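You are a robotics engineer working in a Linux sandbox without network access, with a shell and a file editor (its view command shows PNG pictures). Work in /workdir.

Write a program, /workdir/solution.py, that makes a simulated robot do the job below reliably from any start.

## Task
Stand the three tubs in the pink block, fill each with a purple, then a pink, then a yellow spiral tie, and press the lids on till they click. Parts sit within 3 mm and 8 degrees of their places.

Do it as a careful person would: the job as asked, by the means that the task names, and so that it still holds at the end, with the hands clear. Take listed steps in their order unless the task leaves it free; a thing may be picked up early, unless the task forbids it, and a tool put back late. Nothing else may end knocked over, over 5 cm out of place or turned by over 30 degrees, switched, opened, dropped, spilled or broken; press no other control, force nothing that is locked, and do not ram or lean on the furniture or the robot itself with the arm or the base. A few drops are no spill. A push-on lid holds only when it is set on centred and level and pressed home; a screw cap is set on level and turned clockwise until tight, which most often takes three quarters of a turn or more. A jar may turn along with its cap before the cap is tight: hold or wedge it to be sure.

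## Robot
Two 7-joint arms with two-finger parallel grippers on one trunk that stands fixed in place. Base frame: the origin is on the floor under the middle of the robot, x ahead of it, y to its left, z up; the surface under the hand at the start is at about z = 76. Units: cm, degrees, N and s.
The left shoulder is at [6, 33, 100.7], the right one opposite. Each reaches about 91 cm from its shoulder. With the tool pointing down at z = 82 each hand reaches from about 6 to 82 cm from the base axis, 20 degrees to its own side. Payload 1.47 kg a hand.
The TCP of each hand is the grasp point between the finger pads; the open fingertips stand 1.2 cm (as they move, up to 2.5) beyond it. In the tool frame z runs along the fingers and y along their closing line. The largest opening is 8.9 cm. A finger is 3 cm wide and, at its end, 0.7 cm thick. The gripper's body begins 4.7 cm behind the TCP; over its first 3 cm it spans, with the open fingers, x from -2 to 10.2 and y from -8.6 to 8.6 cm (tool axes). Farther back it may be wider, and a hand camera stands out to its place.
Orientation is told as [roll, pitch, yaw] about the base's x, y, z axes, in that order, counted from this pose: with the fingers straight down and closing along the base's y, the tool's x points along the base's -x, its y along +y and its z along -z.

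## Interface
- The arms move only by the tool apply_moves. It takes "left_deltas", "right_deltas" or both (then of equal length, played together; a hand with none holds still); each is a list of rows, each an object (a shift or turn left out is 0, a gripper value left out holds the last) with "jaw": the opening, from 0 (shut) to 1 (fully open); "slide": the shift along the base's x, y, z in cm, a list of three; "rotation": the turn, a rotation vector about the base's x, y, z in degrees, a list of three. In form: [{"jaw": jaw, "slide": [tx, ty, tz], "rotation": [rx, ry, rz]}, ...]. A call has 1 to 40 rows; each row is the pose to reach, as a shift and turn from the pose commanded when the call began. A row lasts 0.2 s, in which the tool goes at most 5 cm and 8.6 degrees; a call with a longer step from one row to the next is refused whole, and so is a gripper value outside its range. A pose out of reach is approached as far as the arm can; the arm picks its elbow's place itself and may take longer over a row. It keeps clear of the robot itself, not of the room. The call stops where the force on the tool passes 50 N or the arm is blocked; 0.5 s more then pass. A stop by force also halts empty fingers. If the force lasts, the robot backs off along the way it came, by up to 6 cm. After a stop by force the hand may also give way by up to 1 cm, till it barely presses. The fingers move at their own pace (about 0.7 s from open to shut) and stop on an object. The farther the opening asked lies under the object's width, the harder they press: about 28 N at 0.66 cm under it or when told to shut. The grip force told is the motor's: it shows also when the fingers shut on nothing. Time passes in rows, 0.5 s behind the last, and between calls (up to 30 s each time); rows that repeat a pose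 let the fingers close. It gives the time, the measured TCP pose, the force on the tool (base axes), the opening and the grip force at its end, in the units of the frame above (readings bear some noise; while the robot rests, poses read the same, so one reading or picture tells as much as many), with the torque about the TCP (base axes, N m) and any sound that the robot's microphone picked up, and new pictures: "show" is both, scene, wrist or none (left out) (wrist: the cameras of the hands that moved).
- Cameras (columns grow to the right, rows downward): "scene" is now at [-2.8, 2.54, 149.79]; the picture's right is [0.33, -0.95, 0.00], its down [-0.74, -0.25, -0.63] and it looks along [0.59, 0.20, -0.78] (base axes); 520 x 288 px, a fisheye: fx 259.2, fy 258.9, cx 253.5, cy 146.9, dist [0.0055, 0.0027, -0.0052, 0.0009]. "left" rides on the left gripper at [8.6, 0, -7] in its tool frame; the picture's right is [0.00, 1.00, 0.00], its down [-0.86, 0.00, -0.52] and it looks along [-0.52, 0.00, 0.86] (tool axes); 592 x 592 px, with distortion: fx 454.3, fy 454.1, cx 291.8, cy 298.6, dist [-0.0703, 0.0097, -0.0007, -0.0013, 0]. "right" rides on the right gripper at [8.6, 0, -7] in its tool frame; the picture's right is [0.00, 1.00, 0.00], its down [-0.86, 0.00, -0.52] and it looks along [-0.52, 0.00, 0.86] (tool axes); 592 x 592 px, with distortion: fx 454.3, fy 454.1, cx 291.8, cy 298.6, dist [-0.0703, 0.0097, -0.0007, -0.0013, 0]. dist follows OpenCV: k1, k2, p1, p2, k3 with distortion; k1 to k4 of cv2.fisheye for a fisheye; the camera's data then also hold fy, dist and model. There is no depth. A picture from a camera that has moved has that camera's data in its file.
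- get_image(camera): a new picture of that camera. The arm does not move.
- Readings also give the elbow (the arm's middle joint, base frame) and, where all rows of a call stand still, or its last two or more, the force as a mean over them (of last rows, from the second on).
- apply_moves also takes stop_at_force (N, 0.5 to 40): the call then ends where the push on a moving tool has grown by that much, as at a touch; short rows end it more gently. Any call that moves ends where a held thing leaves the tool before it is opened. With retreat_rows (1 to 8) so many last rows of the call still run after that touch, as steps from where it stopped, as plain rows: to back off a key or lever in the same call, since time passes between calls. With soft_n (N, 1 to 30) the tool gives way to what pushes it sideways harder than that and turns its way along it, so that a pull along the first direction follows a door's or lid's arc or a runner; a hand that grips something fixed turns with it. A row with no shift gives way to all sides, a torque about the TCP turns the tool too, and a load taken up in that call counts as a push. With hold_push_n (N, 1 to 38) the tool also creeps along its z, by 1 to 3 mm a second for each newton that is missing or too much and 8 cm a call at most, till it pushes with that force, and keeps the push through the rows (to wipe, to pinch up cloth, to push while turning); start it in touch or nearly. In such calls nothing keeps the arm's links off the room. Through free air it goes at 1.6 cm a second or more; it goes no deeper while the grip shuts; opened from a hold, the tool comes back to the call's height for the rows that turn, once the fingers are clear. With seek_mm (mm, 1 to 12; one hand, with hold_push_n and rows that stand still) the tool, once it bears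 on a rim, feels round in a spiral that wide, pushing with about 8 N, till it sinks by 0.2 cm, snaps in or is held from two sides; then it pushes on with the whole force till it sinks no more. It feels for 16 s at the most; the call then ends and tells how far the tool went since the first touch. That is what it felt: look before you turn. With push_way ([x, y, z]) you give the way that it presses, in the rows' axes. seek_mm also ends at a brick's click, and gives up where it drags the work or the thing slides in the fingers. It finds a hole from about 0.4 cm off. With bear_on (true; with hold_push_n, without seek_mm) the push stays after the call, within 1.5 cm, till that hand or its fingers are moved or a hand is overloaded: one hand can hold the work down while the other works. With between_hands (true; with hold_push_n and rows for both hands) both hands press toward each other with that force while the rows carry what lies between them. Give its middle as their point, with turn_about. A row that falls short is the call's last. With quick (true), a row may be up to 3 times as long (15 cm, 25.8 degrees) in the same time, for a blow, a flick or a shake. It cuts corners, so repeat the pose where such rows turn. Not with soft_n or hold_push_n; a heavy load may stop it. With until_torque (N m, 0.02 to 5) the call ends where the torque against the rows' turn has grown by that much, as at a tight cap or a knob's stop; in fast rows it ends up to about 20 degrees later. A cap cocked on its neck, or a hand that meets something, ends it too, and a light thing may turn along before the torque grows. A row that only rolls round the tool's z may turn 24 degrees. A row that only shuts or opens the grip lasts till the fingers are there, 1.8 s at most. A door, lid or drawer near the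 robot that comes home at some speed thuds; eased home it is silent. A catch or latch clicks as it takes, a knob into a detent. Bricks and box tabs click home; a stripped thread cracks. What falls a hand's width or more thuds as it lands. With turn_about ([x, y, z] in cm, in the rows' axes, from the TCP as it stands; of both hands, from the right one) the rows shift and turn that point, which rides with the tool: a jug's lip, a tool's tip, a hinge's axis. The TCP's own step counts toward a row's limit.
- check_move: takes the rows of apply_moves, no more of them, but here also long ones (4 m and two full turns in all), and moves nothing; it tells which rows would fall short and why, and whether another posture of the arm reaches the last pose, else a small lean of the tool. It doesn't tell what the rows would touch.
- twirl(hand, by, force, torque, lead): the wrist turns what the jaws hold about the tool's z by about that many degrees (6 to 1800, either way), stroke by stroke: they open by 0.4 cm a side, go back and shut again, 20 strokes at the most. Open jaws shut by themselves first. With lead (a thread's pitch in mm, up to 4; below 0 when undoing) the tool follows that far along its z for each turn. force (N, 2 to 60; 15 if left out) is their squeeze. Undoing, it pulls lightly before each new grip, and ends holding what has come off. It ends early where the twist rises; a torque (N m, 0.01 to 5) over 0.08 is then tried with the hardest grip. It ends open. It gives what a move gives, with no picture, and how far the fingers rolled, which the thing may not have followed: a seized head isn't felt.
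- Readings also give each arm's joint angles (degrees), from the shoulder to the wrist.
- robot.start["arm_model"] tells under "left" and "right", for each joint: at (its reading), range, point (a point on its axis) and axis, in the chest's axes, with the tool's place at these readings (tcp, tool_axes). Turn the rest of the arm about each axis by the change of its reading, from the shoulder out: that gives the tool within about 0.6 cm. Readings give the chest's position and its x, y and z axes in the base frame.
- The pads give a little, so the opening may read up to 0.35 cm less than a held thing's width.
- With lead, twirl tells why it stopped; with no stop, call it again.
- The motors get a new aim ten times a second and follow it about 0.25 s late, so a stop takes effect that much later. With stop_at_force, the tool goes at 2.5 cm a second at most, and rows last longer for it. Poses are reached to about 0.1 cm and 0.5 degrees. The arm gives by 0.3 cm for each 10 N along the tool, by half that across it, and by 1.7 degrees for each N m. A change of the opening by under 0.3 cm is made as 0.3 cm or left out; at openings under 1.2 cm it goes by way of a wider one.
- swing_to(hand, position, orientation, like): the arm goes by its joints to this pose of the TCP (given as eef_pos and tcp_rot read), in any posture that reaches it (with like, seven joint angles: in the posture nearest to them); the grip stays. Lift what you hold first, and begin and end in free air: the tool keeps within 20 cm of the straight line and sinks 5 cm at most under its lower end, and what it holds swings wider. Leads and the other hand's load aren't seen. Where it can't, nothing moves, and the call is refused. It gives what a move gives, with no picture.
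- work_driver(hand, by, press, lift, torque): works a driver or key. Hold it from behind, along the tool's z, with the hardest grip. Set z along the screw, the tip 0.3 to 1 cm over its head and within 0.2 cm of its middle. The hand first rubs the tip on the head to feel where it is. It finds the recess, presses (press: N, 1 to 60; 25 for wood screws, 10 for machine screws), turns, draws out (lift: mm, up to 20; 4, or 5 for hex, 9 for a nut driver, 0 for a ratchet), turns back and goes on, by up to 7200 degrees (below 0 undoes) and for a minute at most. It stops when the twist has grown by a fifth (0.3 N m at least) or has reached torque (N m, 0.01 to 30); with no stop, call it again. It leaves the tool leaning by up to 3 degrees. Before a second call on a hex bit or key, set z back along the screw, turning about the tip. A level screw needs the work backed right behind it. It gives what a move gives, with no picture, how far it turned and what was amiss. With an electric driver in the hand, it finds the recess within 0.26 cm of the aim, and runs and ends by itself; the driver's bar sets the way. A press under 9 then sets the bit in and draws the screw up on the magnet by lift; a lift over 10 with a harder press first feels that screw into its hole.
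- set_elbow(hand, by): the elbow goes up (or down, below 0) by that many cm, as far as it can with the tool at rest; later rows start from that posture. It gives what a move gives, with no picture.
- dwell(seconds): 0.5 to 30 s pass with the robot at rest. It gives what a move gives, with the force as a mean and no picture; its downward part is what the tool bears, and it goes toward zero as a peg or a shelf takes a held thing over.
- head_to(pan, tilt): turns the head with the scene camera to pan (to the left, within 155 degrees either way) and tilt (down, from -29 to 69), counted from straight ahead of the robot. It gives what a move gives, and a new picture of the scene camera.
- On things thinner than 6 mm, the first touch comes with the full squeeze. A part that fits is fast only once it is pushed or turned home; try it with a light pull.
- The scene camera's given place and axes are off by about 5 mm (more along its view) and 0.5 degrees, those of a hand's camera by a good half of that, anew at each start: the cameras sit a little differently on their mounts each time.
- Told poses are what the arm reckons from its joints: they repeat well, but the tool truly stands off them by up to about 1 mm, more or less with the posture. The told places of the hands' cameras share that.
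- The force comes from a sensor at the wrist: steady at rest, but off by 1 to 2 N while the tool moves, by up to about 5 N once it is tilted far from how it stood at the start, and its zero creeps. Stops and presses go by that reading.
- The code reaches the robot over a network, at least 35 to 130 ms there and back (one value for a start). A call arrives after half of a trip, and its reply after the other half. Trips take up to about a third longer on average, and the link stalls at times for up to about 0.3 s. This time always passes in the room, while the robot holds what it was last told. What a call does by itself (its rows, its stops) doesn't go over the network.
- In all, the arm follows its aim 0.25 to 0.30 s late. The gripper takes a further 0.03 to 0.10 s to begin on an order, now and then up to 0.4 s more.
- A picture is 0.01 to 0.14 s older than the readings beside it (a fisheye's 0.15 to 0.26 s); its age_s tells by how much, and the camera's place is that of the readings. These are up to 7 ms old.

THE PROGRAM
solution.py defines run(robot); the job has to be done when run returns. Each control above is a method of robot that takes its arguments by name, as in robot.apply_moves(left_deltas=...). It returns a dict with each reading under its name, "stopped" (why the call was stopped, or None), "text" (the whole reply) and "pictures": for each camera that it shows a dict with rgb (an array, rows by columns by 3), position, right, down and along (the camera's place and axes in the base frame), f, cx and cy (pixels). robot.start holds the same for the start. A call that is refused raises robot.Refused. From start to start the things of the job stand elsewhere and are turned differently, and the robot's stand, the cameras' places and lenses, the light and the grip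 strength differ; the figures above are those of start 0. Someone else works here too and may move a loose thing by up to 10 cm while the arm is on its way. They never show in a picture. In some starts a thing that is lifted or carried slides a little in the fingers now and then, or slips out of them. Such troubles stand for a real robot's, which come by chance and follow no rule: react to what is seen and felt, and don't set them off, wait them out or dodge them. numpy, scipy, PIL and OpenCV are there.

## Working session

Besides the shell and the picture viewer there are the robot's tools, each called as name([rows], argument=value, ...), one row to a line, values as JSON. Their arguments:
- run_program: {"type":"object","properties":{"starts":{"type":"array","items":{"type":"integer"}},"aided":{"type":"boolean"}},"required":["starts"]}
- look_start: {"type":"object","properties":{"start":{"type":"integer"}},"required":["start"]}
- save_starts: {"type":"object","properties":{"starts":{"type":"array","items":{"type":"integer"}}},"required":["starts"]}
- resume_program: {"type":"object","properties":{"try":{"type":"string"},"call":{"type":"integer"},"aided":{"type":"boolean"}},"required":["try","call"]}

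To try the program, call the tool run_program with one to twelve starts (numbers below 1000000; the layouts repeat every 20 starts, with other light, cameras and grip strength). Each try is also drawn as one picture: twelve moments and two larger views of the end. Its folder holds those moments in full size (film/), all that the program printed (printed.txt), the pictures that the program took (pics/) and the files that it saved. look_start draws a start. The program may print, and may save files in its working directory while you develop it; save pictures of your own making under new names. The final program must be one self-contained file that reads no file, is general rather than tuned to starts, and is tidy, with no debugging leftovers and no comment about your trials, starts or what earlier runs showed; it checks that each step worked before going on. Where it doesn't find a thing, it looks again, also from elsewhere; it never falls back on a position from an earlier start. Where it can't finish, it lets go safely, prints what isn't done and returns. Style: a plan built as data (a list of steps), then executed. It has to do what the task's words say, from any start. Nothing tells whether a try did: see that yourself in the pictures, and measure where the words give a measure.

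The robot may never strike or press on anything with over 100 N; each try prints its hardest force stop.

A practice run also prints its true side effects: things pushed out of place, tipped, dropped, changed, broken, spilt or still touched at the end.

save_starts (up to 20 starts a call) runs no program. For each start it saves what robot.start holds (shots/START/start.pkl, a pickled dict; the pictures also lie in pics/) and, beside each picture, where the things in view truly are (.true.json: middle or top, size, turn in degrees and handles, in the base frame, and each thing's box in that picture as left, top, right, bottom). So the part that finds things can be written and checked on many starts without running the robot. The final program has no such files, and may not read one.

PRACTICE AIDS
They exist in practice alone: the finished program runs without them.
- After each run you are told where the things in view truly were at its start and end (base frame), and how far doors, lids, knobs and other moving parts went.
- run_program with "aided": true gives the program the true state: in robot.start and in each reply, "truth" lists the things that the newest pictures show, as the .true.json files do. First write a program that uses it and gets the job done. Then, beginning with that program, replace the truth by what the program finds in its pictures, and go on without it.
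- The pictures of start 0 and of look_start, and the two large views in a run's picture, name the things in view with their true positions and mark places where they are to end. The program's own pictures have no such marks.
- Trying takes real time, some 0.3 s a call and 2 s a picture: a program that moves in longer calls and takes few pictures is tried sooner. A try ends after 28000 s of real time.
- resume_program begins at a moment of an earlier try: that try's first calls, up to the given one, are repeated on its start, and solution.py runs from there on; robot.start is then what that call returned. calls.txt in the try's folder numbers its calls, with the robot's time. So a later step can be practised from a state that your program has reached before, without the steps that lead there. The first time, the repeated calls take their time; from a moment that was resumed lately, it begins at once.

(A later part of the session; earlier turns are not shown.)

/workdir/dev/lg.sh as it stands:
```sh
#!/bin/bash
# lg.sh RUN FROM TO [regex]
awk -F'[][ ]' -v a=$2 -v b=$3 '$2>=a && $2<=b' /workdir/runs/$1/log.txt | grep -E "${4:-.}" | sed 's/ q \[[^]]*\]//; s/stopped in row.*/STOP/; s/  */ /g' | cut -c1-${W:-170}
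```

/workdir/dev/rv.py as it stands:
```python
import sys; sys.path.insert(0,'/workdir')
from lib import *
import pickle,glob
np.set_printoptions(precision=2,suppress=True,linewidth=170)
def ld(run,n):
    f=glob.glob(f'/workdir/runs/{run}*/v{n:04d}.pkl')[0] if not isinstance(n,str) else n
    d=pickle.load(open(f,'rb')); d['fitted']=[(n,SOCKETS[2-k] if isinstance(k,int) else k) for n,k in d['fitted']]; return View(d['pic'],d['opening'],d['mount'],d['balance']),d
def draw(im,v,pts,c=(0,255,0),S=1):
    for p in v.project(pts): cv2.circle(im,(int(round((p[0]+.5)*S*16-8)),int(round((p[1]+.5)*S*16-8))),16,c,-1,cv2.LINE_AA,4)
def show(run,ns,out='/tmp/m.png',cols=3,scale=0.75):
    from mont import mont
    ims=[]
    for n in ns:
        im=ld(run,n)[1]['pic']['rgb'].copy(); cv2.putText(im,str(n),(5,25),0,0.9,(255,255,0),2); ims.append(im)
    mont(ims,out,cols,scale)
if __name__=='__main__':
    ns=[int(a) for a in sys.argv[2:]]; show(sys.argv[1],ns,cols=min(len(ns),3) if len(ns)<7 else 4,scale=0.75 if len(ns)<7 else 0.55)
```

```bash
cd /workdir; sed -n 135,215p src/d_job.py; cat src/z_debug.py; cat dev/x_drop.py
```

```text
    # Picking up and laying down.

    def grip_poses(self, part, ample, offsets=(0.0,)):
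        """The poses for holding a part where it is: first those with ample room that are square to the block."""
        kind, options = part.kind, []
        points = hand_points(kind.opening)
        middle = at_height(part.centre, part.underside + kind.grip_height + tip_reach(2 * kind.radius))
        for yaw, offset in product(self.arm.yaws(middle), offsets):
            pose = np.r_[middle + offset * turn(UP, yaw)[:, 0], 0, 0, yaw]
            failures = sum(apart(pose, each) < 1.5 and abs(yaw - each[5]) < 12 for each in self.failed_grips)
            merit = min(self.room([pose], points, middle), ample) - 0.002 * abs(yaw - self.scene.block.yaw)
            options.append((merit + min(merit, 0.2) - 1.2 * abs(offset) - 0.5 * failures, pose))
        return [pose for _, pose in sorted(options, key=lambda option: -option[0])]

    def reachable_grip(self, arm, part):
        self.use(arm)
        for pose in self.grip_poses(part, 1.2, (0.0, -0.5, 0.5))[:40:2]:
            if arm.can_follow(self.route(arm, lifted(pose, HOVER)) + [pose]):
                return pose
        return None

    def stance(self, part, tips, openings):
        """The way a part leans or has more room, and a pose on that side with the fingertips at that height."""
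        low, options = at_height(part.centre, tips - 0.5), []
        rays = spokes(36) if abs(part.axis[2]) > 0.9 else np.outer((1, -1), unit(part.axis * [1, 1, 0]))
        way = max(rays, key=lambda ray: self.scene.gaps(np.linspace(low, low + DRAG * ray, 4), low).sum())
        middle = at_height(part.centre, tips + tip_reach(min(openings)))
        points = np.concatenate([hand_points(opening) for opening in openings])
        for yaw, offset in product(self.arm.yaws(middle), np.arange(0, 1.8, 0.25)):
            pose = np.r_[middle + offset * way, 0, 0, yaw]
            merit = 3 * min(self.room([pose], points, middle), 0.15) - 0.4 * offset
            options.append((merit - 0.01 * abs((yaw - bearing(way) + 90) % 180 - 90) - 0.001 * abs(yaw), pose))
        return way, max(options, key=lambda option: option[0])[1]

    def loosen(self, part):
        """Drags a part with the fingertips to where it has more room."""
        arm, kind = self.arm, part.kind
        way, pose = self.stance(part, part.underside + kind.height, [kind.push_opening])
        self.travel(lifted(pose, 5), kind.push_opening)
        if arm.move([lifted(pose, -0.6)], pace=0.4, touch=2.5) and arm.aim[2] < pose[2] + 2:
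            arm.wipe([DRAG * way], 2.5)

    def salvage(self, part):
        """Grips a part that lies askew across its slope, if it is there, and lays it on the table the right way up."""
        arm, kind = self.arm, part.kind
        floor = BASIN_FLOOR if self.scene.in_basin(part.centre) else TABLE
        _, pose = self.stance(part, max(part.centre[2] - 1, floor + 0.2), [kind.grip, kind.opening + 0.8])
        self.travel(lifted(pose, 5), kind.opening + 0.8)
        arm.lower(pose)
        arm.set_fingers(kind.grip)
        if not kind.grip + 0.15 < arm.reading("opening") < 2.3 * kind.radius:
            arm.set_fingers(kind.opening)
            return
        axes = tool_axes(pose)
        self.search, self.tumbled = None, kind is not TIE
        arm.load = Part(part.name, (part.centre - pose[:3]) @ axes * [1, 0, 1], axis=part.axis @ axes)
        arm.move([lifted(arm.aim, 3)], pace=0.4)
        if part.tilt > 135:
            self.roll_over([kind.height / 2] + [kind.radius] * (kind is TUB))
        elif part.tilt > 60 and kind is TUB:
            self.roll_over([kind.radius])
        else:
            self.set_down()
        raise Trouble("it lay askew")

    def close_in(self, part, pose):
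        """Lowers the fingers round a part by sight; gives the part as last seen, and whether they got there."""
        arm, offset = self.arm, pose[:3] - part.centre
        self.travel(lifted(pose, HOVER), part.kind.opening)
        for above in (2.8, 0.0):
            view = arm.look()
            part = self.find_again(view, part)
            pose[:2] = (arm.pose()[:3] + part.centre + offset - view.tcp)[:2]
            if self.scene.gaps(part.centre[None], part.centre)[0] < part.kind.radius - 0.45:
                return part, False
            if arm.move([raised_to(pose, arm.aim[2]), lifted(pose, above)], pace=0.5, pause=1, touch=4):
                if arm.aim[2] > pose[2] + 0.3:
                    return part, False
                arm.move([lifted(arm.aim, 0.15)])
        return part, True



# ---- development logging
import pickle as _pk, time as _time, traceback as _tb
np.set_printoptions(precision=2, suppress=True, linewidth=200)
_S = dict(n=0, truth=[], t=0, log=None, last={})
def _log(*a):
    if _S['log'] is None: _S['log'] = open('log.txt', 'w')
    print(f"[{_S['n']} {_S['t']}]", *a, file=_S['log'], flush=True)
_TN = {'tub': 'tie tub', 'lid': 'tub lid', 'tie': 'spiral hair tie'}
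def _true(p):
    c = [t for t in _S['truth'] if t['name'] == _TN.get(p.name, _TN['tie'])]
    if not c: return ''
    t = min(c, key=lambda t: np.linalg.norm(t['centre'] - p.centre))
    return f" err{p.centre - t['centre']} ttilt {t['tilt']}" if apart(p.centre, t['centre']) < 3 else ' ?'
def _fmt(x):
    if isinstance(x, Part): return f"<{x.name} {x.centre} s{x.score:.2f} t{x.tilt:.1f}{_true(x)}>"
    if isinstance(x, Arm): return x.side
    if isinstance(x, (View, Job, Scene)): return ''
    if isinstance(x, Block): return f"<block {x.top} {x.yaw:.1f} s{x.score:.2f}>"
    if isinstance(x, (list, tuple)): return '(' + ' '.join(map(_fmt, x)) + ')'
    if isinstance(x, float): return f'{x:.2f}'
    return str(x)
def _trace(owner, name, enter=False):
    if (name not in owner) if isinstance(owner, dict) else not hasattr(owner, name): return
    f = owner[name] if isinstance(owner, dict) else getattr(owner, name)
    def g(*a, **k):
        if enter: _log('>>', name, _fmt(a))
        try: r = f(*a, **k)
        except Trouble as e:
            _log('!!', name, e); raise
        if not enter: _log(name, '->', _fmt(r))
        return r
    if isinstance(owner, dict): owner[name] = g
    else: setattr(owner, name, g)
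for _n in 'put_in press_home pick set_down line_up recover survey salvage loosen roll_over look_down'.split(): _trace(Job, _n, True)
for _n in 'choose find_again inspect push upside_down rolling_place'.split(): _trace(Job, _n)
_trace(Scene, 'spot_stray'); _trace(Job, 'stance'); _trace(Scene, 'note_block'); _trace(Scene, 'note_parts'); _trace(globals(), 'locate_held'); _trace(globals(), 'calibrate'); _trace(globals(), 'spot_card')
class _Spy:
    def __init__(s, r): s.r = r; s.start = r.start; s.Refused = r.Refused
    def __getattr__(s, name):
        def f(**k):
            r = getattr(s.r, name)(**k); _S['n'] += 1
            if 'time' in r: _S['t'] = r['time']; _S['last'] = r
            if name == 'get_image':
                _S['truth'] = r.get('truth', []); c = k['camera']
                arm = [a for a in _S['job'].arms if a.side == c]
                if arm: _pk.dump(dict(pic=r['pictures'][c], truth=_S['truth'], opening=arm[0].reading('opening'), mount=arm[0].mount, balance=arm[0].balance, side=c, load=arm[0].load and vars(arm[0].load), fitted=list(_S['job'].scene.fitted), card=_S['job'].scene.card, basins=_S['job'].scene.basins, block=_S['job'].scene.block and vars(_S['job'].scene.block)), open(f"v{_S['n']:04d}.pkl", 'wb'))
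                _log('pic', c)
            elif name in ('apply_moves', 'swing_to'):
                h = k.get('hand') or ('left' if 'left_deltas' in k else 'right')
                _log('   mv', h[0], len(k.get(h + '_deltas', [])), r[h + '_eef_pos'], r[h + '_tcp_rot'], 'F', r[h + '_contact_force'], 'o', r[h + '_opening'], r[h + '_grip_force'], 'q', np.round(r[h + '_joint angles']).astype(int), (r['stopped'] or '')[:90], r.get('heard', ''))
            elif name == 'check_move': _log('   check', r['text'][:200])
            return r
        return f
_run, _init = run, Job.__init__
def _i(self, robot): _S['job'] = self; _init(self, robot)
Job.__init__ = _i
def run(robot):
    t0 = _time.time()
    try:
        _run(_Spy(robot))
        if '_after' in globals(): _after(_S['job'])
    except Exception: _log(_tb.format_exc()); raise
    finally: _log('wall', round(_time.time() - t0), 'cpu', round(_time.process_time()))
def _after(job):
    arm = job.arms[1]; job.use(arm); job.travel(np.r_[at_height(job.scene.block.top - [8, 0, 0], 105), 0, 0, 0], FULL_OPENING); arm.picture(); job.rest(arm)
    print('tilts', [(t['name'][-3:], t['centre'][2], t['tilt']) for t in _S['truth'] if t['name'] in _TN.values() and t['tilt'] > 3])

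# dev only: lets the load go at an awkward place of its carry, as a slip would
_D = dict(seen=set(), rng=None, step=None, armed=False)
_P = dict(tub=0.0, lid=1.0, tie=1.0)
_pi = Job.put_in
def _pi2(self, name, socket):
    _D['step'] = (name, socket); return _pi(self, name, socket)
Job.put_in = _pi2
_tr = Job.travel
def _tr2(job, goal, opening=None):
    arm = job.arm
    if _D['rng'] is None: _D['rng'] = np.random.default_rng(int(arm.robot.start['pictures']['left']['rgb'].mean() * 1000))
    rng = _D['rng']
    if not arm.load or _D['step'] in _D['seen'] or apart(goal, job.scene.block.socket(_D['step'][1])) > 2: return _tr(job, goal, opening)
    _D['seen'].add(_D['step'])
    if rng.random() >= _P.get(arm.load.name, _P['tie']): return _tr(job, goal, opening)
    kind = arm.load.kind; path = job.route(arm, goal)
    fine = [p for p in arm.steps(path, 0.25, 0.8) if p[2] > path[1][2] - 0.01 and apart(p, arm.aim) > 1]
    gaps = job.scene.gaps(np.array([at_height(p, BASIN_FLOOR) for p in fine])) - kind.radius
    i = int(rng.choice(np.flatnonzero(gaps < 0.2))); spot = fine[i]; j = max(i - 3, 0)
    before = arm.steps([path[0]] + fine[j % 10:j + 1:10], 2.6); after = [fine[min(j + k, len(fine) - 1)] for k in (10, 20)]
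    jaw = (2 * kind.radius + 0.8) / FULL_OPENING; key = arm.side + '_deltas'
    rows = [arm.row(p) for p in before + after]
    for r in rows[len(before):]: r['jaw'] = jaw
    arm.robot.apply_moves(**{key: rows[-40:]}); arm.aim = after[-1]
    arm.reply = arm.robot.apply_moves(**{key: [{'jaw': kind.grip / FULL_OPENING}]})
    _log('DROP', arm.load.name, _D['step'], spot[:3].round(1)); arm.load = None
    raise Trouble('it slipped out of the fingers')
Job.travel = _tr2
_print = print
def print(*a, **k):
    if 'file' in k or ':' not in str(a[0])[12:]: _print(*[str(x)[:150] if 'file' not in k else x for x in a], **k)
```

```bash
cd /workdir; cat src/c_world.py
```

```text
# ------------------------------------------------------------------------- what is on the table

def clearest(sightings):
    """The sightings that clash with no more certain one."""
    parts = []
    for part in sorted(sightings, key=lambda each: -each.certainty):
        if not any(part.clashes(other) for other in parts):
            parts.append(part)
    return parts


class Scene:
    """What the cameras have shown of the table so far."""

    def __init__(self):
        self.block, self.card, self.basins, self.loose, self.fitted = None, None, [], [], []

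    def note_basins(self, view):
        for centre, score in spot_basins(view, Chart(view.tcp - 36, view.tcp + 36, 0.2)):
            known = [each for each in self.basins if apart(each[0], centre) < 1.5 * BASIN_RADIUS]
            if not known or score > known[0][1] - 0.1 or (apart(known[0][0], centre) > 1.5 and score > 0.35):
                self.basins = [each for each in self.basins if apart(each[0], centre) >= 1.5 * BASIN_RADIUS]
                self.basins.append((centre, score))

    def note_block(self, *views, cover=None):
        """Finds the block anew, first of all where it was; None if these views do not show it."""
        covers = [part for part in self.seated() if part.kind is LID] + ([cover] if cover else [])
        ranked = []
        for view in views:
            known = [fit_block(view, self.block, covers, reaches) for reaches in ((4, 2), (10, 5, 2)) if self.block]
            fresh = spot_blocks(view, Chart(view.tcp - 45, view.tcp + 45, 0.25), covers)
            ranked += [(block.score + 0.05, block) for block in known] + [(block.score, block) for block in fresh]
        score, block = max(ranked, key=lambda each: each[0], default=(0, None))
        if score < 0.07:
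            return None
        self.block = block
        return block

    def spot_parts(self, view):
        """The loose parts that a view seems to show."""
        height = view.eye[2] - TABLE
        middle = view.eye + view.axes[:, 2] * height * 0.95
        table = Chart(middle - 0.8 * height, middle + 0.8 * height)
        block = Chart(self.block.top - 16, self.block.top + 16)
        hints = spot_lids(view, table, TABLE) + spot_tubs(view, table, TABLE) + spot_tubs(view, block, BLOCK_TOP)
        for name in COLOURS + ("black",):
            hints += spot_ties(view, table, BASIN_FLOOR, name) + spot_ties(view, block, BLOCK_TOP, name)
        parts = [self.grounded(view, hint) for hint in hints]
        parts = [locate(view, part, 0.4) for part in parts if self.may_be_loose(view, part)]
        return [part for part in parts if part.certainty > self.doubt(part)]

    def doubt(self, part):
        """How certain a sighting has to be: ties belong in the basins, and the other parts do not."""
        if self.in_basin(part.centre):
            return 0.7 if part.kind is TIE else 1.6
        return 1.2

    def note_parts(self, *views):
        """Replaces what was known of the loose parts by what these views show, and returns that."""
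        def outdated(old):
            return any(old.name == new.name and old.clashes(new) for new in found) or any(
                apart(old.centre, view.eye) < 0.8 * (view.eye[2] - TABLE) and view.seen(old.hull(0.8)).all()
                for view in views)

        found = clearest([part for view in views for part in self.spot_parts(view)])
        self.loose = clearest(found + [old for old in self.loose if not outdated(old)])
        return [part for part in found if part in self.loose]

    def spot_stray(self, views, name):
        """A part under the hand, in any attitude, that is neither loose nor fitted as far as is known; or None."""
        middle = np.mean([view.tcp for view in views], 0)
        strays = (self.stray_ties if name in COLOURS else self.tumbled_parts)(views, name, middle)
        strays = [part for part in strays if self.card_gap(np.linspace(views[0].eye, part.centre, 40)).min() > 0.5]
        return max(strays, key=lambda part: part.score, default=None)

    def stray_ties(self, views, name, middle):
        hidden = [part.hull(0.3) for part in self.loose + self.seated() if part.name == name]
        if name == "pink":
            for point in self.block.outline()[0]:
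                depth = BLOCK_TOP - TABLE if self.block_gap(at_height(point, TABLE)) > -0.1 else 0
                hidden.append(point + box_points((-0.3, -0.3, -depth), (0.3, 0.3, 0), 2))
        return spot_patches(views, Chart(middle - 13, middle + 13), name, hidden)

    def tumbled_parts(self, views, name, middle):
        """Scatters poses of a tub or lid over the table, and varies the best of them ever more finely."""
        foot = box_points((-1, -CARD_WIDTH / 2, 0), (CARD_DEPTH, CARD_WIDTH / 2, 0), 3)
        hidden = [foot @ turn(UP, self.card[1]).T + self.card[0]] if self.card else []
        images = [line_image(view, hidden) for view in views]
        kind, dice = Part(name, middle).kind, np.random.default_rng(0)
        centres = at_height(middle, BLOCK_TOP + 0.5) + dice.uniform(-1, 1, (250000, 3)) * [12, 12, 2.5]
        axes = unit(dice.normal(size=centres.shape))
        for spread, keep in np.geomspace((0.6, 6000), (0.05, 40), 14):
            centres, axes = self.at_rest(kind, centres, axes)
            score = np.zeros(len(centres))
            for view, image in zip(views, images):
                lines = gaussian_filter(image, (5 * spread, 5 * spread, 0))
                for batch in np.array_split(np.arange(len(score)), len(score) // 3000 + 1):
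                    score[batch] += outline_agreement(view, lines, kind, centres[batch], axes[batch]) / len(views)
            best = np.argsort(-score)[:int(keep)].repeat(10)
            steps = dice.normal(size=(2, len(best), 3)) * np.resize(np.linspace(0, spread, 10), (len(best), 1))
            centres, axes = centres[best] + steps[0], unit(axes[best] + steps[1] / 2)
        part = Part(name, centres[0], score.max(), axes[0] * np.copysign(1, axes[0, 2]))
        if part.certainty < 0.7:
            return []
        return [part if part.tilt > 10 else locate(views[0], self.grounded(views[0], part), 1.0)]

    def at_rest(self, kind, centres, axes):
        """Those poses that are inside nothing, as they would rest: with nothing to lean on, on an end or the side."""
        free = (self.gaps(centres * [1, 1, 0] + TABLE * UP) > kind.radius + 0.2) & ~self.in_basin(centres.T)
        axes = np.where(free[:, None], np.where(np.abs(axes[:, 2:]) > 0.8, UP, unit(axes * [1, 1, 0])), axes)
        lowest = TABLE + kind.radius * np.hypot(*axes.T[:2]) + kind.height / 2 * np.abs(axes[:, 2])
        centres = np.c_[centres[:, :2], np.where(free, lowest, np.maximum(lowest, centres[:, 2]))]
        possible = self.gaps(centres) > kind.height / 2 - 0.4
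        return centres[possible], axes[possible]

    def grounded(self, view, part):
        """A part, moved along the line of sight till it rests on the block, a basin's floor or the table."""
        sight = part.centre - view.eye
        on_block, in_basin, on_table = (view.eye + sight * (floor + part.kind.height / 2 - view.eye[2]) / sight[2]
                                        for floor in (BLOCK_TOP, BASIN_FLOOR, TABLE))
        if self.block_gap(at_height(on_block, TABLE)) < 0:
            return Part(part.name, on_block)
        return Part(part.name, in_basin if self.in_basin(in_basin) else on_table)

    def may_be_loose(self, view, part):
        """False for what is half hidden, fitted already, an empty socket or only printed on the leaflet."""
        radius = part.kind.radius
        sight = part.centre + part.kind.height / 2 * UP - view.eye
        behind = view.eye + sight * (BLOCK_TOP - view.eye[2]) / sight[2]
        return (view.seen(part.hull()).mean() > 0.8
                and all(apart(part.centre, seated.centre) > TUB.radius + radius - 0.8 for seated in self.seated())
                and all(apart(behind, self.block.socket(socket)) > 1.3 for socket in SOCKETS)
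                and (part.underside > BLOCK_TOP - 0.1 or self.block_gap(at_height(part.centre, TABLE)) > radius - 0.6)
                and self.card_gap(np.linspace(view.eye, part.centre, 40)).min() > 0)

    def in_basin(self, point):
        return np.any([apart(centre, point) < BASIN_MOUTH_RADIUS for centre, _ in self.basins], 0)

    def seat(self, name, socket):
        """A part as it is to sit at that socket."""
        if name == "tub":
            z = SOCKET_FLOOR + TUB.height / 2
        elif name == "lid":
            z = LID_TOP - LID.height / 2
        else:
            z = SOCKET_FLOOR + TUB_FLOOR + TIE.height * (COLOURS.index(name) + 0.5)
        return Part(name, self.block.socket(socket) + (z - BLOCK_TOP) * UP)

    def seated(self):
        return [self.seat(name, socket) for name, socket in self.fitted]

    def block_gap(self, points):
        local = (points - self.block.top) @ turn(UP, self.block.yaw)
        beyond = np.stack([np.abs(local[..., 0]) - BLOCK_WIDTH / 2,
                           np.abs(local[..., 1]) - BLOCK_LENGTH / 2, local[..., 2]])
        return beyond.max(0)

    def card_gap(self, points):
        if self.card is None:
            return np.full(len(points), np.inf)
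        x, y, z = ((points - self.card[0]) @ turn(UP, self.card[1])).T
        normal = unit(np.array([CARD_HEIGHT, CARD_DEPTH / 2]))
        off_face = (np.abs(x - CARD_DEPTH / 2) - CARD_DEPTH / 2) * normal[0] + z * normal[1]
        return np.maximum.reduce([off_face, np.abs(y) - CARD_WIDTH / 2, z - CARD_HEIGHT])

    def gaps(self, points, apart_from=None):
        """The distance of each point from the nearest thing that stands on the table."""
        z = points[:, 2]
        gaps = [self.block_gap(points) + 1.0 * (z > BLOCK_TOP + 0.3), self.card_gap(points) - 0.5]
        for centre, _ in self.basins:
            radius = np.hypot(*(points[:, :2] - centre).T)
            inner = np.interp(z, [BASIN_FLOOR, BASIN_FLOOR + 1, BASIN_TOP],
                              [BASIN_FLOOR_RADIUS, BASIN_FLOOR_RADIUS + 0.6, BASIN_MOUTH_RADIUS])
            gaps.append(np.maximum.reduce([inner - radius, radius - BASIN_RADIUS - 0.3, z - BASIN_TOP]))
        for part in self.loose + self.seated():
            if apart_from is None or apart(part.centre, apart_from) > 0.5:
                radius = np.hypot(*(points - part.centre)[:, :2].T)
                gaps.append(np.maximum(radius - part.kind.radius, z - part.hull()[:, 2].max()))
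        return np.min(gaps, 0)


# ------------------------------------------------------------------------------------- the arms

class Trouble(Exception):
    """A step did not go as meant; it may be tried again."""


def tool_axes(pose):
    return Rotation.from_euler("xyz", pose[3:], degrees=True).as_matrix() * [-1, 1, -1]


def shifted(pose, by):
    return pose + np.r_[by, 0, 0, 0]


def lifted(pose, by):
    return shifted(pose, by * UP)


def raised_to(pose, z):
    return lifted(pose, max(0.0, z - pose[2]))


def carrying(point, pose):
    """The pose, turned like this one, that has a point of the tool frame in this one's place."""
    return shifted(pose, -tool_axes(pose) @ point)


def hand_points(opening):
    """Points that fill the hand, in the tool frame."""
    fingers = np.concatenate([box_points(low, high, 1.1) for low, high in FINGER_BOXES])
    return np.concatenate(on_fingers(fingers, opening) + [box_points(*box, 3.0) for box in BODY_BOXES])


class Arm:
    """One arm with its camera. Poses are (x, y, z, roll, pitch, yaw); the yaw is not wrapped."""

    def __init__(self, robot, side):
        self.robot, self.side, self.reply = robot, side, robot.start
        self.sign = 1 if side == "left" else -1
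        self.shoulder = np.add(robot.start["arm_model"][side]["point"][0], robot.start["chest position"])
        self.mount, self.balance = np.zeros(6), np.ones(3)
        self.aim = np.r_[self.reading("eef_pos"), self.reading("tcp_rot")].astype(float)
        self.load = None  # the held part, in the tool frame
        self.sounds = ""

    def reading(self, name):
        return self.reply[f"{self.side}_{name}"]

    def pose(self):
        pose = np.r_[self.reading("eef_pos"), self.reading("tcp_rot")].astype(float)
        pose[5] = self.aim[5] + (pose[5] - self.aim[5] + 180) % 360 - 180
        return pose

    def reaches(self, point):
        return point[0] > NEAREST and apart(point, self.shoulder) < REACH + 8

    def yaws(self, point):
        """The yaws that the wrist allows over a point: the camera cannot face the shoulder."""
        return bearing(point - self.shoulder) + np.arange(14, 216, 4) * self.sign

    def upright_at(self, point):
        """The pose at a point with the fingers straight down and the present yaw."""
        return np.r_[point, 0, 0, self.aim[5]]

    def row(self, pose):
        rotation = Rotation.from_matrix(tool_axes(pose) @ tool_axes(self.aim).T)
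        return {"slide": (pose - self.aim)[:3].tolist(), "rotation": rotation.as_rotvec(degrees=True).tolist()}

    def steps(self, path, pace, swing=8.0):
        """The poses along a path from the present aim, at most pace and swing apart."""
        poses = [self.aim]
        for goal in path:
            change = goal - poses[-1]
            count = int(np.ceil(max(np.linalg.norm(change[:3]) / pace, np.abs(change[3:]).sum() / swing)))
            poses.extend(np.linspace(poses[-1], goal, count + 1)[1:])
        return poses[1:] or poses

    def can_follow(self, path):
        rows = [self.row(pose) for pose in self.steps(path, 25, 60)]
        return "fall short" not in self.robot.check_move(**{f"{self.side}_deltas": rows})["text"]

    def move(self, path, pace=4.0, opening=None, pause=0, touch=None):
        """Follows a path. With touch, it ends at that force, and the result tells whether it did."""
        poses = self.steps(path, pace)
        poses += poses[-1:] * pause
        jaw = {} if opening is None else {"jaw": min(1.0, opening / FULL_OPENING)}
        options = {"stop_at_force": touch} if touch else {}
        for first in range(0, len(poses), 40):
            leg = poses[first:first + 40]
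            options[f"{self.side}_deltas"] = [dict(self.row(pose), **jaw) for pose in leg]
            self.reply = self.robot.apply_moves(**options)
            self.sounds += str(self.reply.get("heard", ""))
            stopped = self.reply["stopped"]
            self.aim = leg[len(leg) // 2] if stopped else leg[-1]
            error = np.abs(self.pose() - self.aim)
            astray = not touch and (error[:3].max() > 0.6 or error[3:].max() > 3)
            if stopped or astray:
                self.aim = self.pose()
            let_go = "held thing left" in (stopped or "")
            if self.load and (let_go or self.reading("opening") < self.load.kind.grip + 0.12):
                self.load = None
                raise Trouble("it slipped out of the fingers")
            if let_go:
                return self.move(poses[-1:], pace, opening, pause, touch)
            if stopped and touch:
                return True
            if stopped or astray:
                raise Trouble(stopped or f"the {self.side} hand fell short")
        return False

    def wipe(self, shifts, force, lift=2.0):
        """Slides the hand through level shifts while it keeps pressing down, and lifts it off."""
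        rows = [self.row(pose) for pose in self.steps([shifted(self.aim, by) for by in shifts], 0.2)]
        self.robot.apply_moves(hold_push_n=force, push_way=[0, 0, -1], **{f"{self.side}_deltas": rows})
        rows = [{"slide": [0, 0, share * lift]} for share in (0.25, 1, 1)]
        self.reply = self.robot.apply_moves(**{f"{self.side}_deltas": rows})
        self.aim = self.pose()

    def straighten(self):
        """Puts the elbow back over the line from shoulder to hand if it has wandered off."""
        joints = self.reading("joint angles")
        if max(abs(joints[2]), abs(joints[4])) < 22:
            return
        pose = raised_to(self.upright_at(self.aim[:3]), TABLE + 16)
        out = bearing(pose[:3] - self.shoulder)
        like = [-self.sign * out, 10, 0, joints[3], 0, 170 - joints[3], self.sign * (pose[5] - out) - 180]
        with suppress(Trouble):
            self.move([pose])
        with suppress(self.robot.Refused):
            self.reply = self.robot.swing_to(hand=self.side, position=pose[:3].tolist(),
                                             orientation=pose[3:].tolist(), like=list(map(float, like)))
            self.aim = pose

    def set_fingers(self, opening):
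        self.move([], opening=opening, pause=1)

    def picture(self):
        return self.robot.get_image(camera=self.side)["pictures"][self.side], self.reading("opening")

    def look(self):
        return View(*self.picture(), self.mount, self.balance)

    def held(self, view):
        """The load as the view shows it, in the base frame."""
        return locate_held(view, Part(self.load.name, view.from_tool(self.load.centre), axis=-view.tool[:, 2]))

    def release(self):
        opening = max(self.load.kind.opening - 0.2, self.reading("opening") + 0.6)
        self.load = None
        self.set_fingers(opening)

    def lower(self, pose):
        """Goes down to a pose, or till something touches, and eases off."""
        if self.move([pose], pace=0.3, touch=3):
            self.move([lifted(self.aim, 0.12)])
```

```bash
cd /workdir; ls runs | tail -10; W=190 dev/lg.sh 026_start246 0 9000 'DROP|stray|salvage|roll_over|upside|!! put_in' | tail -60
```

```text
025_start235
025_start237
025_start238
025_start241
026_start242
026_start243
026_start246
026_start248
026_start252
026_start253
[445 728.6] spot_stray -> <lid [48.35 11.68 76.62] s0.67 t0.0 err[-0.15 -0.02 0.03] ttilt 180>
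[448 741.1] upside_down -> True
[448 741.1] >> salvage ( <lid [48.35 11.68 76.62] s1.00 t180.0 err[-0.15 -0.02 0.03] ttilt 180>)
[452 750.4] >> roll_over ( (0.62))
[458 761.1] !! roll_over the left hand fell short
[458 761.1] !! salvage the left hand fell short
[458 761.1] !! put_in the left hand fell short
[468 770.2] spot_stray -> <lid [46.66 11.06 76.62] s0.75 t0.0 err[-0.14 0.06 0.03] ttilt 180>
[471 782.6] upside_down -> True
[471 782.6] >> salvage ( <lid [46.66 11.06 76.62] s1.00 t180.0 err[-0.14 0.06 0.03] ttilt 180>)
[475 794.5] >> roll_over ( (0.62))
[481 805.0] !! roll_over the left hand fell short
[481 805.0] !! salvage the left hand fell short
[481 805.0] !! put_in the left hand fell short
[489 812.3] spot_stray -> <lid [45.44 11.52 76.62] s0.79 t0.0 err[-0.16 -0.08 0.03] ttilt 180>
[492 824.3] upside_down -> True
[492 824.3] >> salvage ( <lid [45.44 11.52 76.62] s1.00 t180.0 err[-0.16 -0.08 0.03] ttilt 180>)
[496 836.5] >> roll_over ( (0.62))
[502 847.0] !! roll_over the left hand fell short
[502 847.0] !! salvage the left hand fell short
[502 847.0] !! put_in the left hand fell short
[510 853.6] spot_stray -> <lid [45.42 11.54 76.62] s0.76 t0.0 err[-0.18 -0.06 0.03] ttilt 180>
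[513 865.6] upside_down -> True
[513 865.6] >> salvage ( <lid [45.42 11.54 76.62] s1.00 t180.0 err[-0.18 -0.06 0.03] ttilt 180>)
[517 877.3] >> roll_over ( (0.62))
[532 907.7] !! salvage it lay askew
[532 907.7] !! put_in it lay askew
[540 913.1] spot_stray -> <lid [45.64 13.24 76.62] s0.81 t0.0 err[-0.06 -0.06 0.03] ttilt 0>
[543 925.0] upside_down -> False
[579 982.7] DROP lid ('lid', 'left') [54.2 19.8 84.7]
[579 982.7] !! put_in it slipped out of the fingers
[587 988.4] spot_stray -> <lid [57.64 12.31 80.92] s0.36 t13.6 err[-0.36 0.21 0.92] ttilt 0>
[587 988.4] >> salvage ( <lid [57.64 12.31 80.92] s0.36 t13.6 err[-0.36 0.21 0.92] ttilt 0>)
[596 1011.6] !! salvage it lay askew
[596 1011.6] !! put_in it lay askew
[608 1021.7] spot_stray -> <lid [47.49 19.72 76.62] s0.88 t0.0 err[-0.11 0.02 0.03] ttilt 180>
[611 1033.8] upside_down -> True
[611 1033.8] >> salvage ( <lid [47.49 19.72 76.62] s1.00 t180.0 err[-0.11 0.02 0.03] ttilt 180>)
[615 1043.7] >> roll_over ( (0.62))
[630 1072.0] !! salvage it lay askew
[630 1072.0] !! put_in it lay askew
[642 1081.8] spot_stray -> None
[647 1090.4] spot_stray -> <lid [43.97 18.16 76.62] s0.68 t0.0 err[-0.03 -0.04 0.03] ttilt 180>
[650 1102.7] upside_down -> True
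[650 1102.7] >> salvage ( <lid [43.97 18.16 76.62] s1.00 t180.0 err[-0.03 -0.04 0.03] ttilt 180>)
[660 1116.5] spot_stray -> <lid [37.76 6.67 78.68] s0.37 t90.0 err[-0.34 -0.43 -0.02] ttilt 82>
[660 1116.5] >> salvage ( <lid [37.76 6.67 78.68] s0.37 t90.0 err[-0.34 -0.43 -0.02] ttilt 82>)
[669 1142.1] !! salvage it lay askew
[669 1142.1] !! put_in it lay askew
[677 1147.8] spot_stray -> <lid [43.87 18.18 76.62] s0.86 t0.0 err[-0.13 -0.02 0.03] ttilt 180>
[680 1160.1] upside_down -> True
[680 1160.1] >> salvage ( <lid [43.87 18.18 76.62] s1.00 t180.0 err[-0.13 -0.02 0.03] ttilt 180>)
[690 1171.4] spot_stray -> <lid [43.93 18.18 76.62] s0.89 t0.0 err[-0.07 -0.02 0.03] ttilt 180>
[693 1184.2] upside_down -> True
[693 1184.2] >> salvage ( <lid [43.93 18.18 76.62] s1.00 t180.0 err[-0.07 -0.02 0.03] ttilt 180>)
[697 1193.7] >> roll_over ( (0.62))
[713 1225.2] !! salvage it lay askew
[713 1225.2] !! put_in it lay askew
[725 1234.7] spot_stray -> <lid [45.58 12.99 76.62] s0.84 t0.0 err[-0.12 -0.11 0.03] ttilt 0>
[728 1246.2] upside_down -> False
```

```bash
cd /workdir; W=190 dev/lg.sh 026_start246 0 444 'DROP|stray|salvage|roll_over|upside|!! put_in' | tail -30; echo; W=190 dev/lg.sh 026_start253 0 9000 'DROP|stray|salvage|roll_over|upside|!! put_in' | tail -40
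```

```text
[62 108.3] upside_down -> False
[81 138.0] upside_down -> False
[91 156.9] DROP purple ('purple', 'right') [57.5 4. 86.9]
[91 156.9] !! put_in it slipped out of the fingers
[101 165.0] spot_stray -> <purple [58.35 4.25 77.5 ] s0.31 t0.0 err[ 0.25 -0.05 0. ] ttilt 180>
[142 236.1] DROP purple ('purple', 'left') [57.1 25.5 86.9]
[142 236.1] !! put_in it slipped out of the fingers
[175 292.0] DROP pink ('pink', 'right') [55. 3.7 86.9]
[175 292.0] !! put_in it slipped out of the fingers
[185 300.7] spot_stray -> <pink [53.21 5.46 76.5 ] s0.23 t0.0 err[ 0.11 -0.04 -1.3 ] ttilt 73>
[185 300.7] >> salvage ( <pink [53.21 5.46 76.5 ] s0.23 t0.0 err[ 0.11 -0.04 -1.3 ] ttilt 73>)
[194 322.1] !! salvage it lay askew
[194 322.1] !! put_in it lay askew
[246 413.0] !! put_in it could not be gripped where it lay
[279 467.9] DROP yellow ('yellow', 'right') [57.6 1.4 86.9]
[279 467.9] !! put_in it slipped out of the fingers
[287 473.8] spot_stray -> <yellow [57.66 0.92 79.75] s0.39 t0.0 err[ 0.06 -0.08 0.15] ttilt 54>
[287 473.8] >> salvage ( <yellow [57.66 0.92 79.75] s0.39 t0.0 err[ 0.06 -0.08 0.15] ttilt 54>)
[296 497.2] !! salvage it lay askew
[296 497.2] !! put_in it lay askew
[371 616.8] DROP lid ('lid', 'right') [54.9 4.5 84.7]
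[371 616.8] !! put_in it slipped out of the fingers
[379 622.6] spot_stray -> <lid [45.75 5.96 76.62] s0.90 t0.0 err[-0.15 0.06 0.03] ttilt 0>
[382 634.5] upside_down -> False
[420 691.0] DROP lid ('lid', 'middle') [54.9 12.2 84.7]
[420 691.0] !! put_in it slipped out of the fingers
[428 697.0] spot_stray -> <lid [57.55 4.3 80.87] s0.39 t13.6 err[-0.35 0.2 0.77] ttilt 0>
[428 697.0] >> salvage ( <lid [57.55 4.3 80.87] s0.39 t13.6 err[-0.35 0.2 0.77] ttilt 0>)
[437 722.8] !! salvage it lay askew
[437 722.8] !! put_in it lay askew

[427 667.0] upside_down -> False
[464 721.2] DROP lid ('lid', 'left') [48.3 25.6 84.8]
[464 721.2] !! put_in it slipped out of the fingers
[476 731.8] spot_stray -> <lid [53.24 18.85 80.82] s0.41 t13.4 err[-0.16 0.05 0.72] ttilt 0>
[476 731.8] >> salvage ( <lid [53.24 18.85 80.82] s0.41 t13.4 err[-0.16 0.05 0.72] ttilt 0>)
[485 755.2] !! salvage it lay askew
[485 755.2] !! put_in it lay askew
[493 760.7] spot_stray -> <lid [42.02 23.45 76.62] s0.85 t0.0 err[ 0.02 -0.05 0.03] ttilt 180>
[496 772.8] upside_down -> True
[496 772.8] >> salvage ( <lid [42.02 23.45 76.62] s1.00 t180.0 err[ 0.02 -0.05 0.03] ttilt 180>)
[500 782.4] >> roll_over ( (0.62))
[515 809.0] !! salvage it lay askew
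[515 809.0] !! put_in it lay askew
[523 814.2] spot_stray -> None
[528 822.6] spot_stray -> None
[533 831.9] spot_stray -> None
[538 841.6] spot_stray -> None
[543 850.7] spot_stray -> None
[561 881.0] !! put_in none is in sight
[569 892.8] spot_stray -> None
[574 901.5] spot_stray -> None
[579 911.9] spot_stray -> None
[584 922.8] spot_stray -> None
[589 933.4] spot_stray -> None
[607 963.5] !! put_in none is in sight
[615 977.8] spot_stray -> None
[620 986.3] spot_stray -> None
[625 996.1] spot_stray -> None
[630 1005.8] spot_stray -> <lid [41.47 19.33 78.82] s0.57 t84.1 err[ 0.07 -0.07 0.12] ttilt 98>
[630 1005.8] >> salvage ( <lid [41.47 19.33 78.82] s0.57 t84.1 err[ 0.07 -0.07 0.12] ttilt 98>)
[639 1031.8] !! salvage it lay askew
[639 1031.8] !! put_in it lay askew
[647 1038.7] spot_stray -> <lid [43.95 5.15 76.62] s0.90 t0.0 err[ 0.05 -0.05 0.03] ttilt 180>
[650 1050.9] upside_down -> True
[650 1050.9] >> salvage ( <lid [43.95 5.15 76.62] s1.00 t180.0 err[ 0.05 -0.05 0.03] ttilt 180>)
[654 1060.7] >> roll_over ( (0.62))
[669 1088.2] !! salvage it lay askew
[669 1088.2] !! put_in it lay askew
[677 1093.4] spot_stray -> <lid [47.45 5.85 76.62] s0.91 t0.0 err[-0.05 -0.05 0.03] ttilt 0>
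[680 1104.4] upside_down -> False
```

```bash
cd /workdir; W=190 dev/lg.sh 026_start246 448 460; cat dev/t_stray2.py; cat dev/stray_h.py; cat dev/ed.py
```

```text
[448 741.1] mv l 4 [48.22, 11.66, 81.7] [-0.1, -0.2, 1.3] F [0.7, 0.0, -0.1] o 0.0 22.8 
[448 741.1] upside_down -> True
[448 741.1] >> salvage ( <lid [48.35 11.68 76.62] s1.00 t180.0 err[-0.15 -0.02 0.03] ttilt 180>)
[448 741.1] stance -> ([-1. 0. 0.] [48.35 11.68 78.46 0. 0. -0.73])
[449 742.8] mv l 2 [48.23, 11.64, 83.53] [0.0, -0.2, -0.8] F [0.5, -0.1, -0.3] o 7.3 0.2 
[450 746.9] mv l 17 [48.27, 11.67, 78.48] [0.0, -0.2, -0.9] F [0.5, -0.1, -0.2] o 7.3 0.1 
[451 748.2] mv l 2 [48.27, 11.67, 78.49] [0.0, -0.2, -0.9] F [0.6, -0.1, 0.0] o 5.44 10.9 
[452 750.4] mv l 8 [48.21, 11.67, 81.49] [0.0, -0.2, -0.8] F [0.8, 0.0, 0.0] o 5.44 11.4 
[452 750.4] >> roll_over ( (0.62))
[453 750.4] check every row is in reach
[453 750.4] rolling_place -> ([45.45 11.57 76. ] 97.47)
[454 755.3] mv l 16 [45.3, 11.52, 82.88] [0.0, -0.2, 97.5] F [0.9, 0.3, 0.0] o 5.44 10.9 
[455 756.4] mv l 17 [45.33, 11.56, 82.84] [0.0, -0.2, 97.5] F [0.9, 0.4, 0.1] o 5.44 11.4 STOP
[456 757.2] mv l 1 [45.31, 11.59, 82.93] [0.0, -0.2, 97.5] F [0.7, 0.1, -0.1] o 5.44 10.9 
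[457 758.5] mv l 2 [45.32, 11.58, 82.94] [0.0, -0.2, 97.5] F [0.7, 0.1, 0.0] o 6.27 0.1 
[458 761.1] mv l 7 [45.42, 11.28, 80.3] [0.7, -29.1, 96.9] F [-4.7, -1.4, 13.6] o 6.78 6.6 
[458 761.1] !! roll_over the left hand fell short
[458 761.1] !! salvage the left hand fell short
[458 761.1] !! put_in the left hand fell short
[458 761.1] >> recover ()
[459 763.5] mv l 6 [45.43, 11.71, 87.32] [-0.1, -30.2, 97.4] F [-0.2, 0.8, -0.4] o 6.37 0.1 
[460 765.0] mv l 4 [45.4, 11.69, 92.0] [0.0, 0.4, 97.5] F [0.7, -0.2, -0.2] o 6.37 0.0 
import sys,os; sys.path.insert(0,'/workdir/dev')
from stray_h import *
import lib
from multiprocessing import Pool
lib.Part.certainty=property(lambda s:9)
_l=lib.locate
lib.locate=lambda v,p,s:Part(p.name,_l(v,p,s).centre,S[0])
_g=Scene.grounded; S=[0]
def g(s,v,p): S[0]=p.score; return _g(s,v,p)
Scene.grounded=g
def one(x):
    f0,f1,(nm,c,tilt)=x; c=np.array(c); name=NT[nm]
    sc,views,t=case('',0,name,[f0,f1]); sc.loose=[p for p in sc.loose if apart(p.centre,c)>0.5]
    mid=np.mean([v.tcp for v in views],0)
    p=sc.spot_stray(views,name) or Part(name,mid,0.0)
    return f"{f1[-13:-4]} {name} {'OK ' if np.linalg.norm(p.centre-c)<1 else '   '} s{p.score:.2f} t{p.tilt:.0f} true {tilt} off {(c-mid)[:2].round()} err {(p.centre-c).round(1)} base {apart(views[0].tcp,views[1].tcp):.0f} vis {[round(float(v.seen(Part(name,c).hull()).mean()),1) for v in views]}"
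if __name__=='__main__':
    with Pool(2) as P:
        for r in P.imap(one,pickle.load(open('/workdir/dev/cases.pkl','rb'))): print(r,flush=True)
import sys; sys.path.insert(0,'/workdir/dev')
from rv import *
TN = {'tub': 'tie tub', 'lid': 'tub lid'}; NT={v:k for k,v in TN.items()}
def case(run,n,name,fs):
    (v0,d0),(v1,d1)=ld('',fs[0]),ld('',fs[1])
    sc=Scene(); sc.block=Block(**d1['block']); sc.card=d1['card']; sc.basins=d1['basins']; sc.fitted=d1['fitted']
    T={tuple(t['centre']):t for t in d0['truth']+d1['truth'] if t['name'] in NT}.values()
    odd=[t for t in T if t['name']==TN[name] and 8<t['tilt']<172]
    sc.loose=[Part(NT[t['name']],np.array(t['centre'],float)) for t in T if t not in odd and all(apart(t['centre'],s.centre)>1 for s in sc.seated())]
    return sc,[v0,v1],(odd[0] if odd else None)
ALL=pickle.load(open('/workdir/dev/strays.pkl','rb'))
def get(run,n): return [c for c in ALL if c[0].endswith(run) and c[1]==n][0]
def local_fit(views,kind,t,score_fn):
    c=np.array(t['centre'],float); az=np.radians(np.arange(0,360,4)); ti=np.radians(t['tilt'])
    ax=np.c_[np.sin(ti)*np.cos(az),np.sin(ti)*np.sin(az),np.full(len(az),np.cos(ti))]
    sh=box_points((-.2,-.2,-.1),(.2,.2,.1),0.1)
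    C=np.repeat(c+sh,len(ax),0); A=np.tile(ax,(len(sh),1))
    s=score_fn(C,A); i=s.argmax(); return C[i],A[i],s[i]
def crop(v,c,ax,kind,S=2,R=75,over=True):
    p=v.project(c).astype(int); im=cv2.resize(v.picture['rgb'],None,fx=S,fy=S,interpolation=cv2.INTER_CUBIC)
    if over:
        ring=c+kind.radius*spokes(24,ax)
        draw(im,v,np.concatenate([ring+e*kind.height/2*ax for e in(-1,1)]),S=S)
    im=np.pad(im,((600,600),(600,600),(0,0))); p=np.clip(p,-100,690)
    return im[600+(p[1]-R)*S:600+(p[1]+R)*S,600+(p[0]-R)*S:600+(p[0]+R)*S].copy()
A,B,C,D,Z=['/workdir/src/'+n for n in ('a_head.py','b_vision.py','c_world.py','d_job.py','z_debug.py')]
def sub(path, old, new):
    s=open(path).read(); assert s.count(old)==1,(path,old,s.count(old)); open(path,'w').write(s.replace(old,new))
def between(path,a,b,new):
    s=open(path).read(); i=s.index(a); j=s.index(b,i+1); open(path,'w').write(s[:i]+new+s[j:])
```

```bash
cd /workdir; grep -n "def line_image" -A60 src/b_vision.py; sed -n 1,75p src/b_vision.py
```

```text
313:def line_image(view, hidden):
314-    """An image of three layers: two for the edges that are no soft shadows, and one for thin white bands."""
315-    valid = cv2.erode(view.clear_of(hidden), np.ones((9, 9))) > 0
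316-    edges = edge_field(gaussian_filter(view.grey, 0.6), valid, widest=6)
317-    ridges = cv2.morphologyEx(view.tone.min(2), cv2.MORPH_TOPHAT, np.ones((15, 15)))
318-    bands = np.clip(ridges / 0.15 - 0.3, 0, 1) * (np.ptp(view.tone, axis=2) < 0.18) * valid
319-    return np.float32(np.dstack([edges.real, edges.imag, bands]))
320-
321-
322-def half_ring(radius, axes, facing):
323-    """For each axis, points on the half of a ring round it that faces a given way."""
324-    side, angles = unit(np.cross(axes, facing)), np.radians(np.arange(7.5, 180, 15))[:, None, None]
325-    return radius * (np.cos(angles) * side + np.sin(angles) * np.cross(side, axes))
326-
327-
328-def evenness(votes):
329-    return votes.mean(0) - votes.std(0) / 2
330-
331-
332-def outline_agreement(view, lines, kind, centres, axes):
333-    """For each pose of a tub or lid, how evenly the lines show its outline, and the lit band at a tub's foot."""
334-    sight = unit(view.eye - centres)
335-    end = np.copysign(kind.height / 2, np.sum(axes * sight, 1, keepdims=True)) * axes
336-    arc, flank = half_ring(kind.radius, axes, sight), kind.radius * unit(np.cross(axes, sight))
337-    strokes, votes = [arc - end, flank + np.linspace(-0.8 * end, 0.8 * end, 12 if kind is TUB else 4)], []
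338-    for stroke, way in product(strokes + [arc + end] * (kind is TUB), (-1, 1)):
339-        pixels = view.project(centres + way * stroke)
340-        u, v = np.moveaxis(unit(np.gradient(pixels, axis=0)), -1, 0)
341-        votes.append(np.sum(sample(lines, pixels)[..., :2] * np.stack([u * u - v * v, -2 * u * v], -1), -1))
342-    score = evenness(np.concatenate(votes).reshape(-1, 4, len(centres)).mean(1))
343-    if kind is TUB:
344-        band = centres + (TUB_BAND - TUB.height / 2) * axes + half_ring(TUB.radius, axes, sight + UP)[2:-2]
345-        score += 0.35 * evenness(sample(lines, view.project(band))[..., 2])
346-    return score
347-
348-
349-def spot_basins(view, chart):
350-    pixels = chart.pixels(view, BASIN_TOP)
351-    blue, valid = sample(view.colour("blue"), pixels), sample(view.clear, pixels)
352-    score = np.minimum(chart.ring_mean(blue, BASIN_RADIUS - 0.6, BASIN_RADIUS),
353-                       chart.ring_mean(valid - blue, BASIN_RADIUS, BASIN_RADIUS + 0.6))
354-    score -= chart.ring_mean(valid - blue, BASIN_RADIUS - 0.6, BASIN_RADIUS)
355-    return chart.peaks(score, 0.25, 10)
356-
357-
358-def block_edges(view, block, covers, reach):
359-    """Searches near the block's outline: the edges found, their normals, which are sound and which in sight."""
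360-    points, outward = block.outline()
361-    pixels, across = view.normals(points, np.cross(outward, UP), outward)
362-    found, strength = find_steps(np.ascontiguousarray(view.rgb[..., 0]), pixels, across, reach)
363-    # A side that is seen almost edge-on has its foot too close to its top to tell them apart.
364-    side_width = np.sum((view.project(points + (TABLE - BLOCK_TOP) * UP) - pixels) * across, 1)
365-    visible = view.seen(points, covers) & view.seen(points + 0.3 * outward, covers)
366-    visible &= (side_width < 1) | (side_width > 12)
367-    return found, across, visible & (strength > 4), visible
368-
369-
370-def fit_block(view, block, covers, reaches):
371-    """Refines the block's pose on its edges; the score counts edges found less edges missed."""
372-    values = start = np.r_[at_height(block.top, BLOCK_TOP), block.yaw]
373-    for reach in reaches:
# -------------------------------------------------------------------------------------- vision

class View:
    """A picture of a hand's camera. mount corrects the camera's told place and axes."""

    def __init__(self, picture, opening, mount, balance):
        self.picture, self.opening, self.masks = picture, opening, {}
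        self.told_axes = np.column_stack([picture[k] for k in ("right", "down", "along")])
        self.tool = self.told_axes @ CAMERA_AXES.T
        self.tcp = picture["position"] - self.tool @ CAMERA_PLACE
        self.remount(mount)
        self.rgb = picture["rgb"].astype(np.float32) * np.float32(balance)
        self.grey = self.rgb.mean(2)
        self.tone = np.log(cv2.GaussianBlur(self.rgb, (0, 0), 0.8) + 20)
        self.grain = float(np.median(np.linalg.norm(self.tone[2:] - self.tone[:-2], axis=2))) + 0.01
        self.clear = np.ones(self.grey.shape, np.float32)
        self.clear = self.clear_of(self.from_tool(points) for box in FINGER_BOXES
                                   for points in on_fingers(box_points(*box, 0.5), opening))

    def remount(self, mount):
        self.eye = self.picture["position"] + self.told_axes @ mount[:3]
        self.axes = self.told_axes @ turn(mount[3:], 1)
        return self

    def from_tool(self, points):
        return points @ self.tool.T + self.tcp

    def project(self, points):
        local = (points - self.eye) @ self.axes
        depth = np.maximum(local[..., 2], 1e-3)
        x, y = np.clip(local[..., 0] / depth, -2, 2), np.clip(local[..., 1] / depth, -2, 2)
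        k1, k2, p1, p2, k3 = self.picture["dist"]
        r2 = x * x + y * y
        scale = 1 + r2 * (k1 + r2 * (k2 + r2 * k3))
        u = x * scale + 2 * p1 * x * y + p2 * (r2 + 2 * x * x)
        v = y * scale + 2 * p2 * x * y + p1 * (r2 + 2 * y * y)
        return np.stack([self.picture["f"] * u + self.picture["cx"],
                         self.picture["fy"] * v + self.picture["cy"]], -1)

    def clear_of(self, bodies):
        """An image that is 1 where neither a finger nor one of these convex bodies is."""
        clear = self.clear.copy()
        for points in bodies:
            cv2.fillConvexPoly(clear, cv2.convexHull(self.project(points).astype(np.int32)), 0)
        return clear

    def seen(self, points, parts=()):
        """Which points lie in the picture and not behind a finger or one of these parts."""
        return sample(self.clear_of(part.hull() for part in parts), self.project(points)) > 0.99

    def normals(self, points, tangents, outward):
        """The pixels of edge points, and the unit vectors across the edge on its outward side."""
        pixels = self.project(points)
        across = unit(self.project(points + 0.01 * tangents) - pixels)[..., ::-1] * [1, -1]
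        side = np.sum((self.project(points + 0.01 * outward) - pixels) * across, -1, keepdims=True)
        return pixels, np.where(side < 0, -across, across)

    def colour(self, name):
        """An image that is 1 where the picture has that colour."""
        if name not in self.masks:
            unclipped = np.where(self.picture["rgb"] > 251, np.float32(272), self.rgb)
            soft = cv2.GaussianBlur(unclipped, (0, 0), 1.5 if name in ("block", "card") else 0.6)
            red, green, blue = cv2.split(soft)
            hue, saturation, value = cv2.split(cv2.cvtColor(soft, cv2.COLOR_RGB2HSV))
            if name == "black":
                mask = value < 0.45 * np.median(value)
            elif name == "block":
                mask = ((red + blue) / 2 - green > 0.06 * value + 2) & (red > green + 8)
            elif name == "card":
                mask = (green - blue > 0.035 * value) | (self.picture["rgb"][..., 1] > 242)
            else:
                middle, spread, least = HUES[name]
                mask = (np.abs((hue - middle + 180) % 360 - 180) < spread) & (saturation > least) & (value > 25)
            self.masks[name] = mask * self.clear * (self.roughness() if name == "pink" else 1)
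        return self.masks[name]
```

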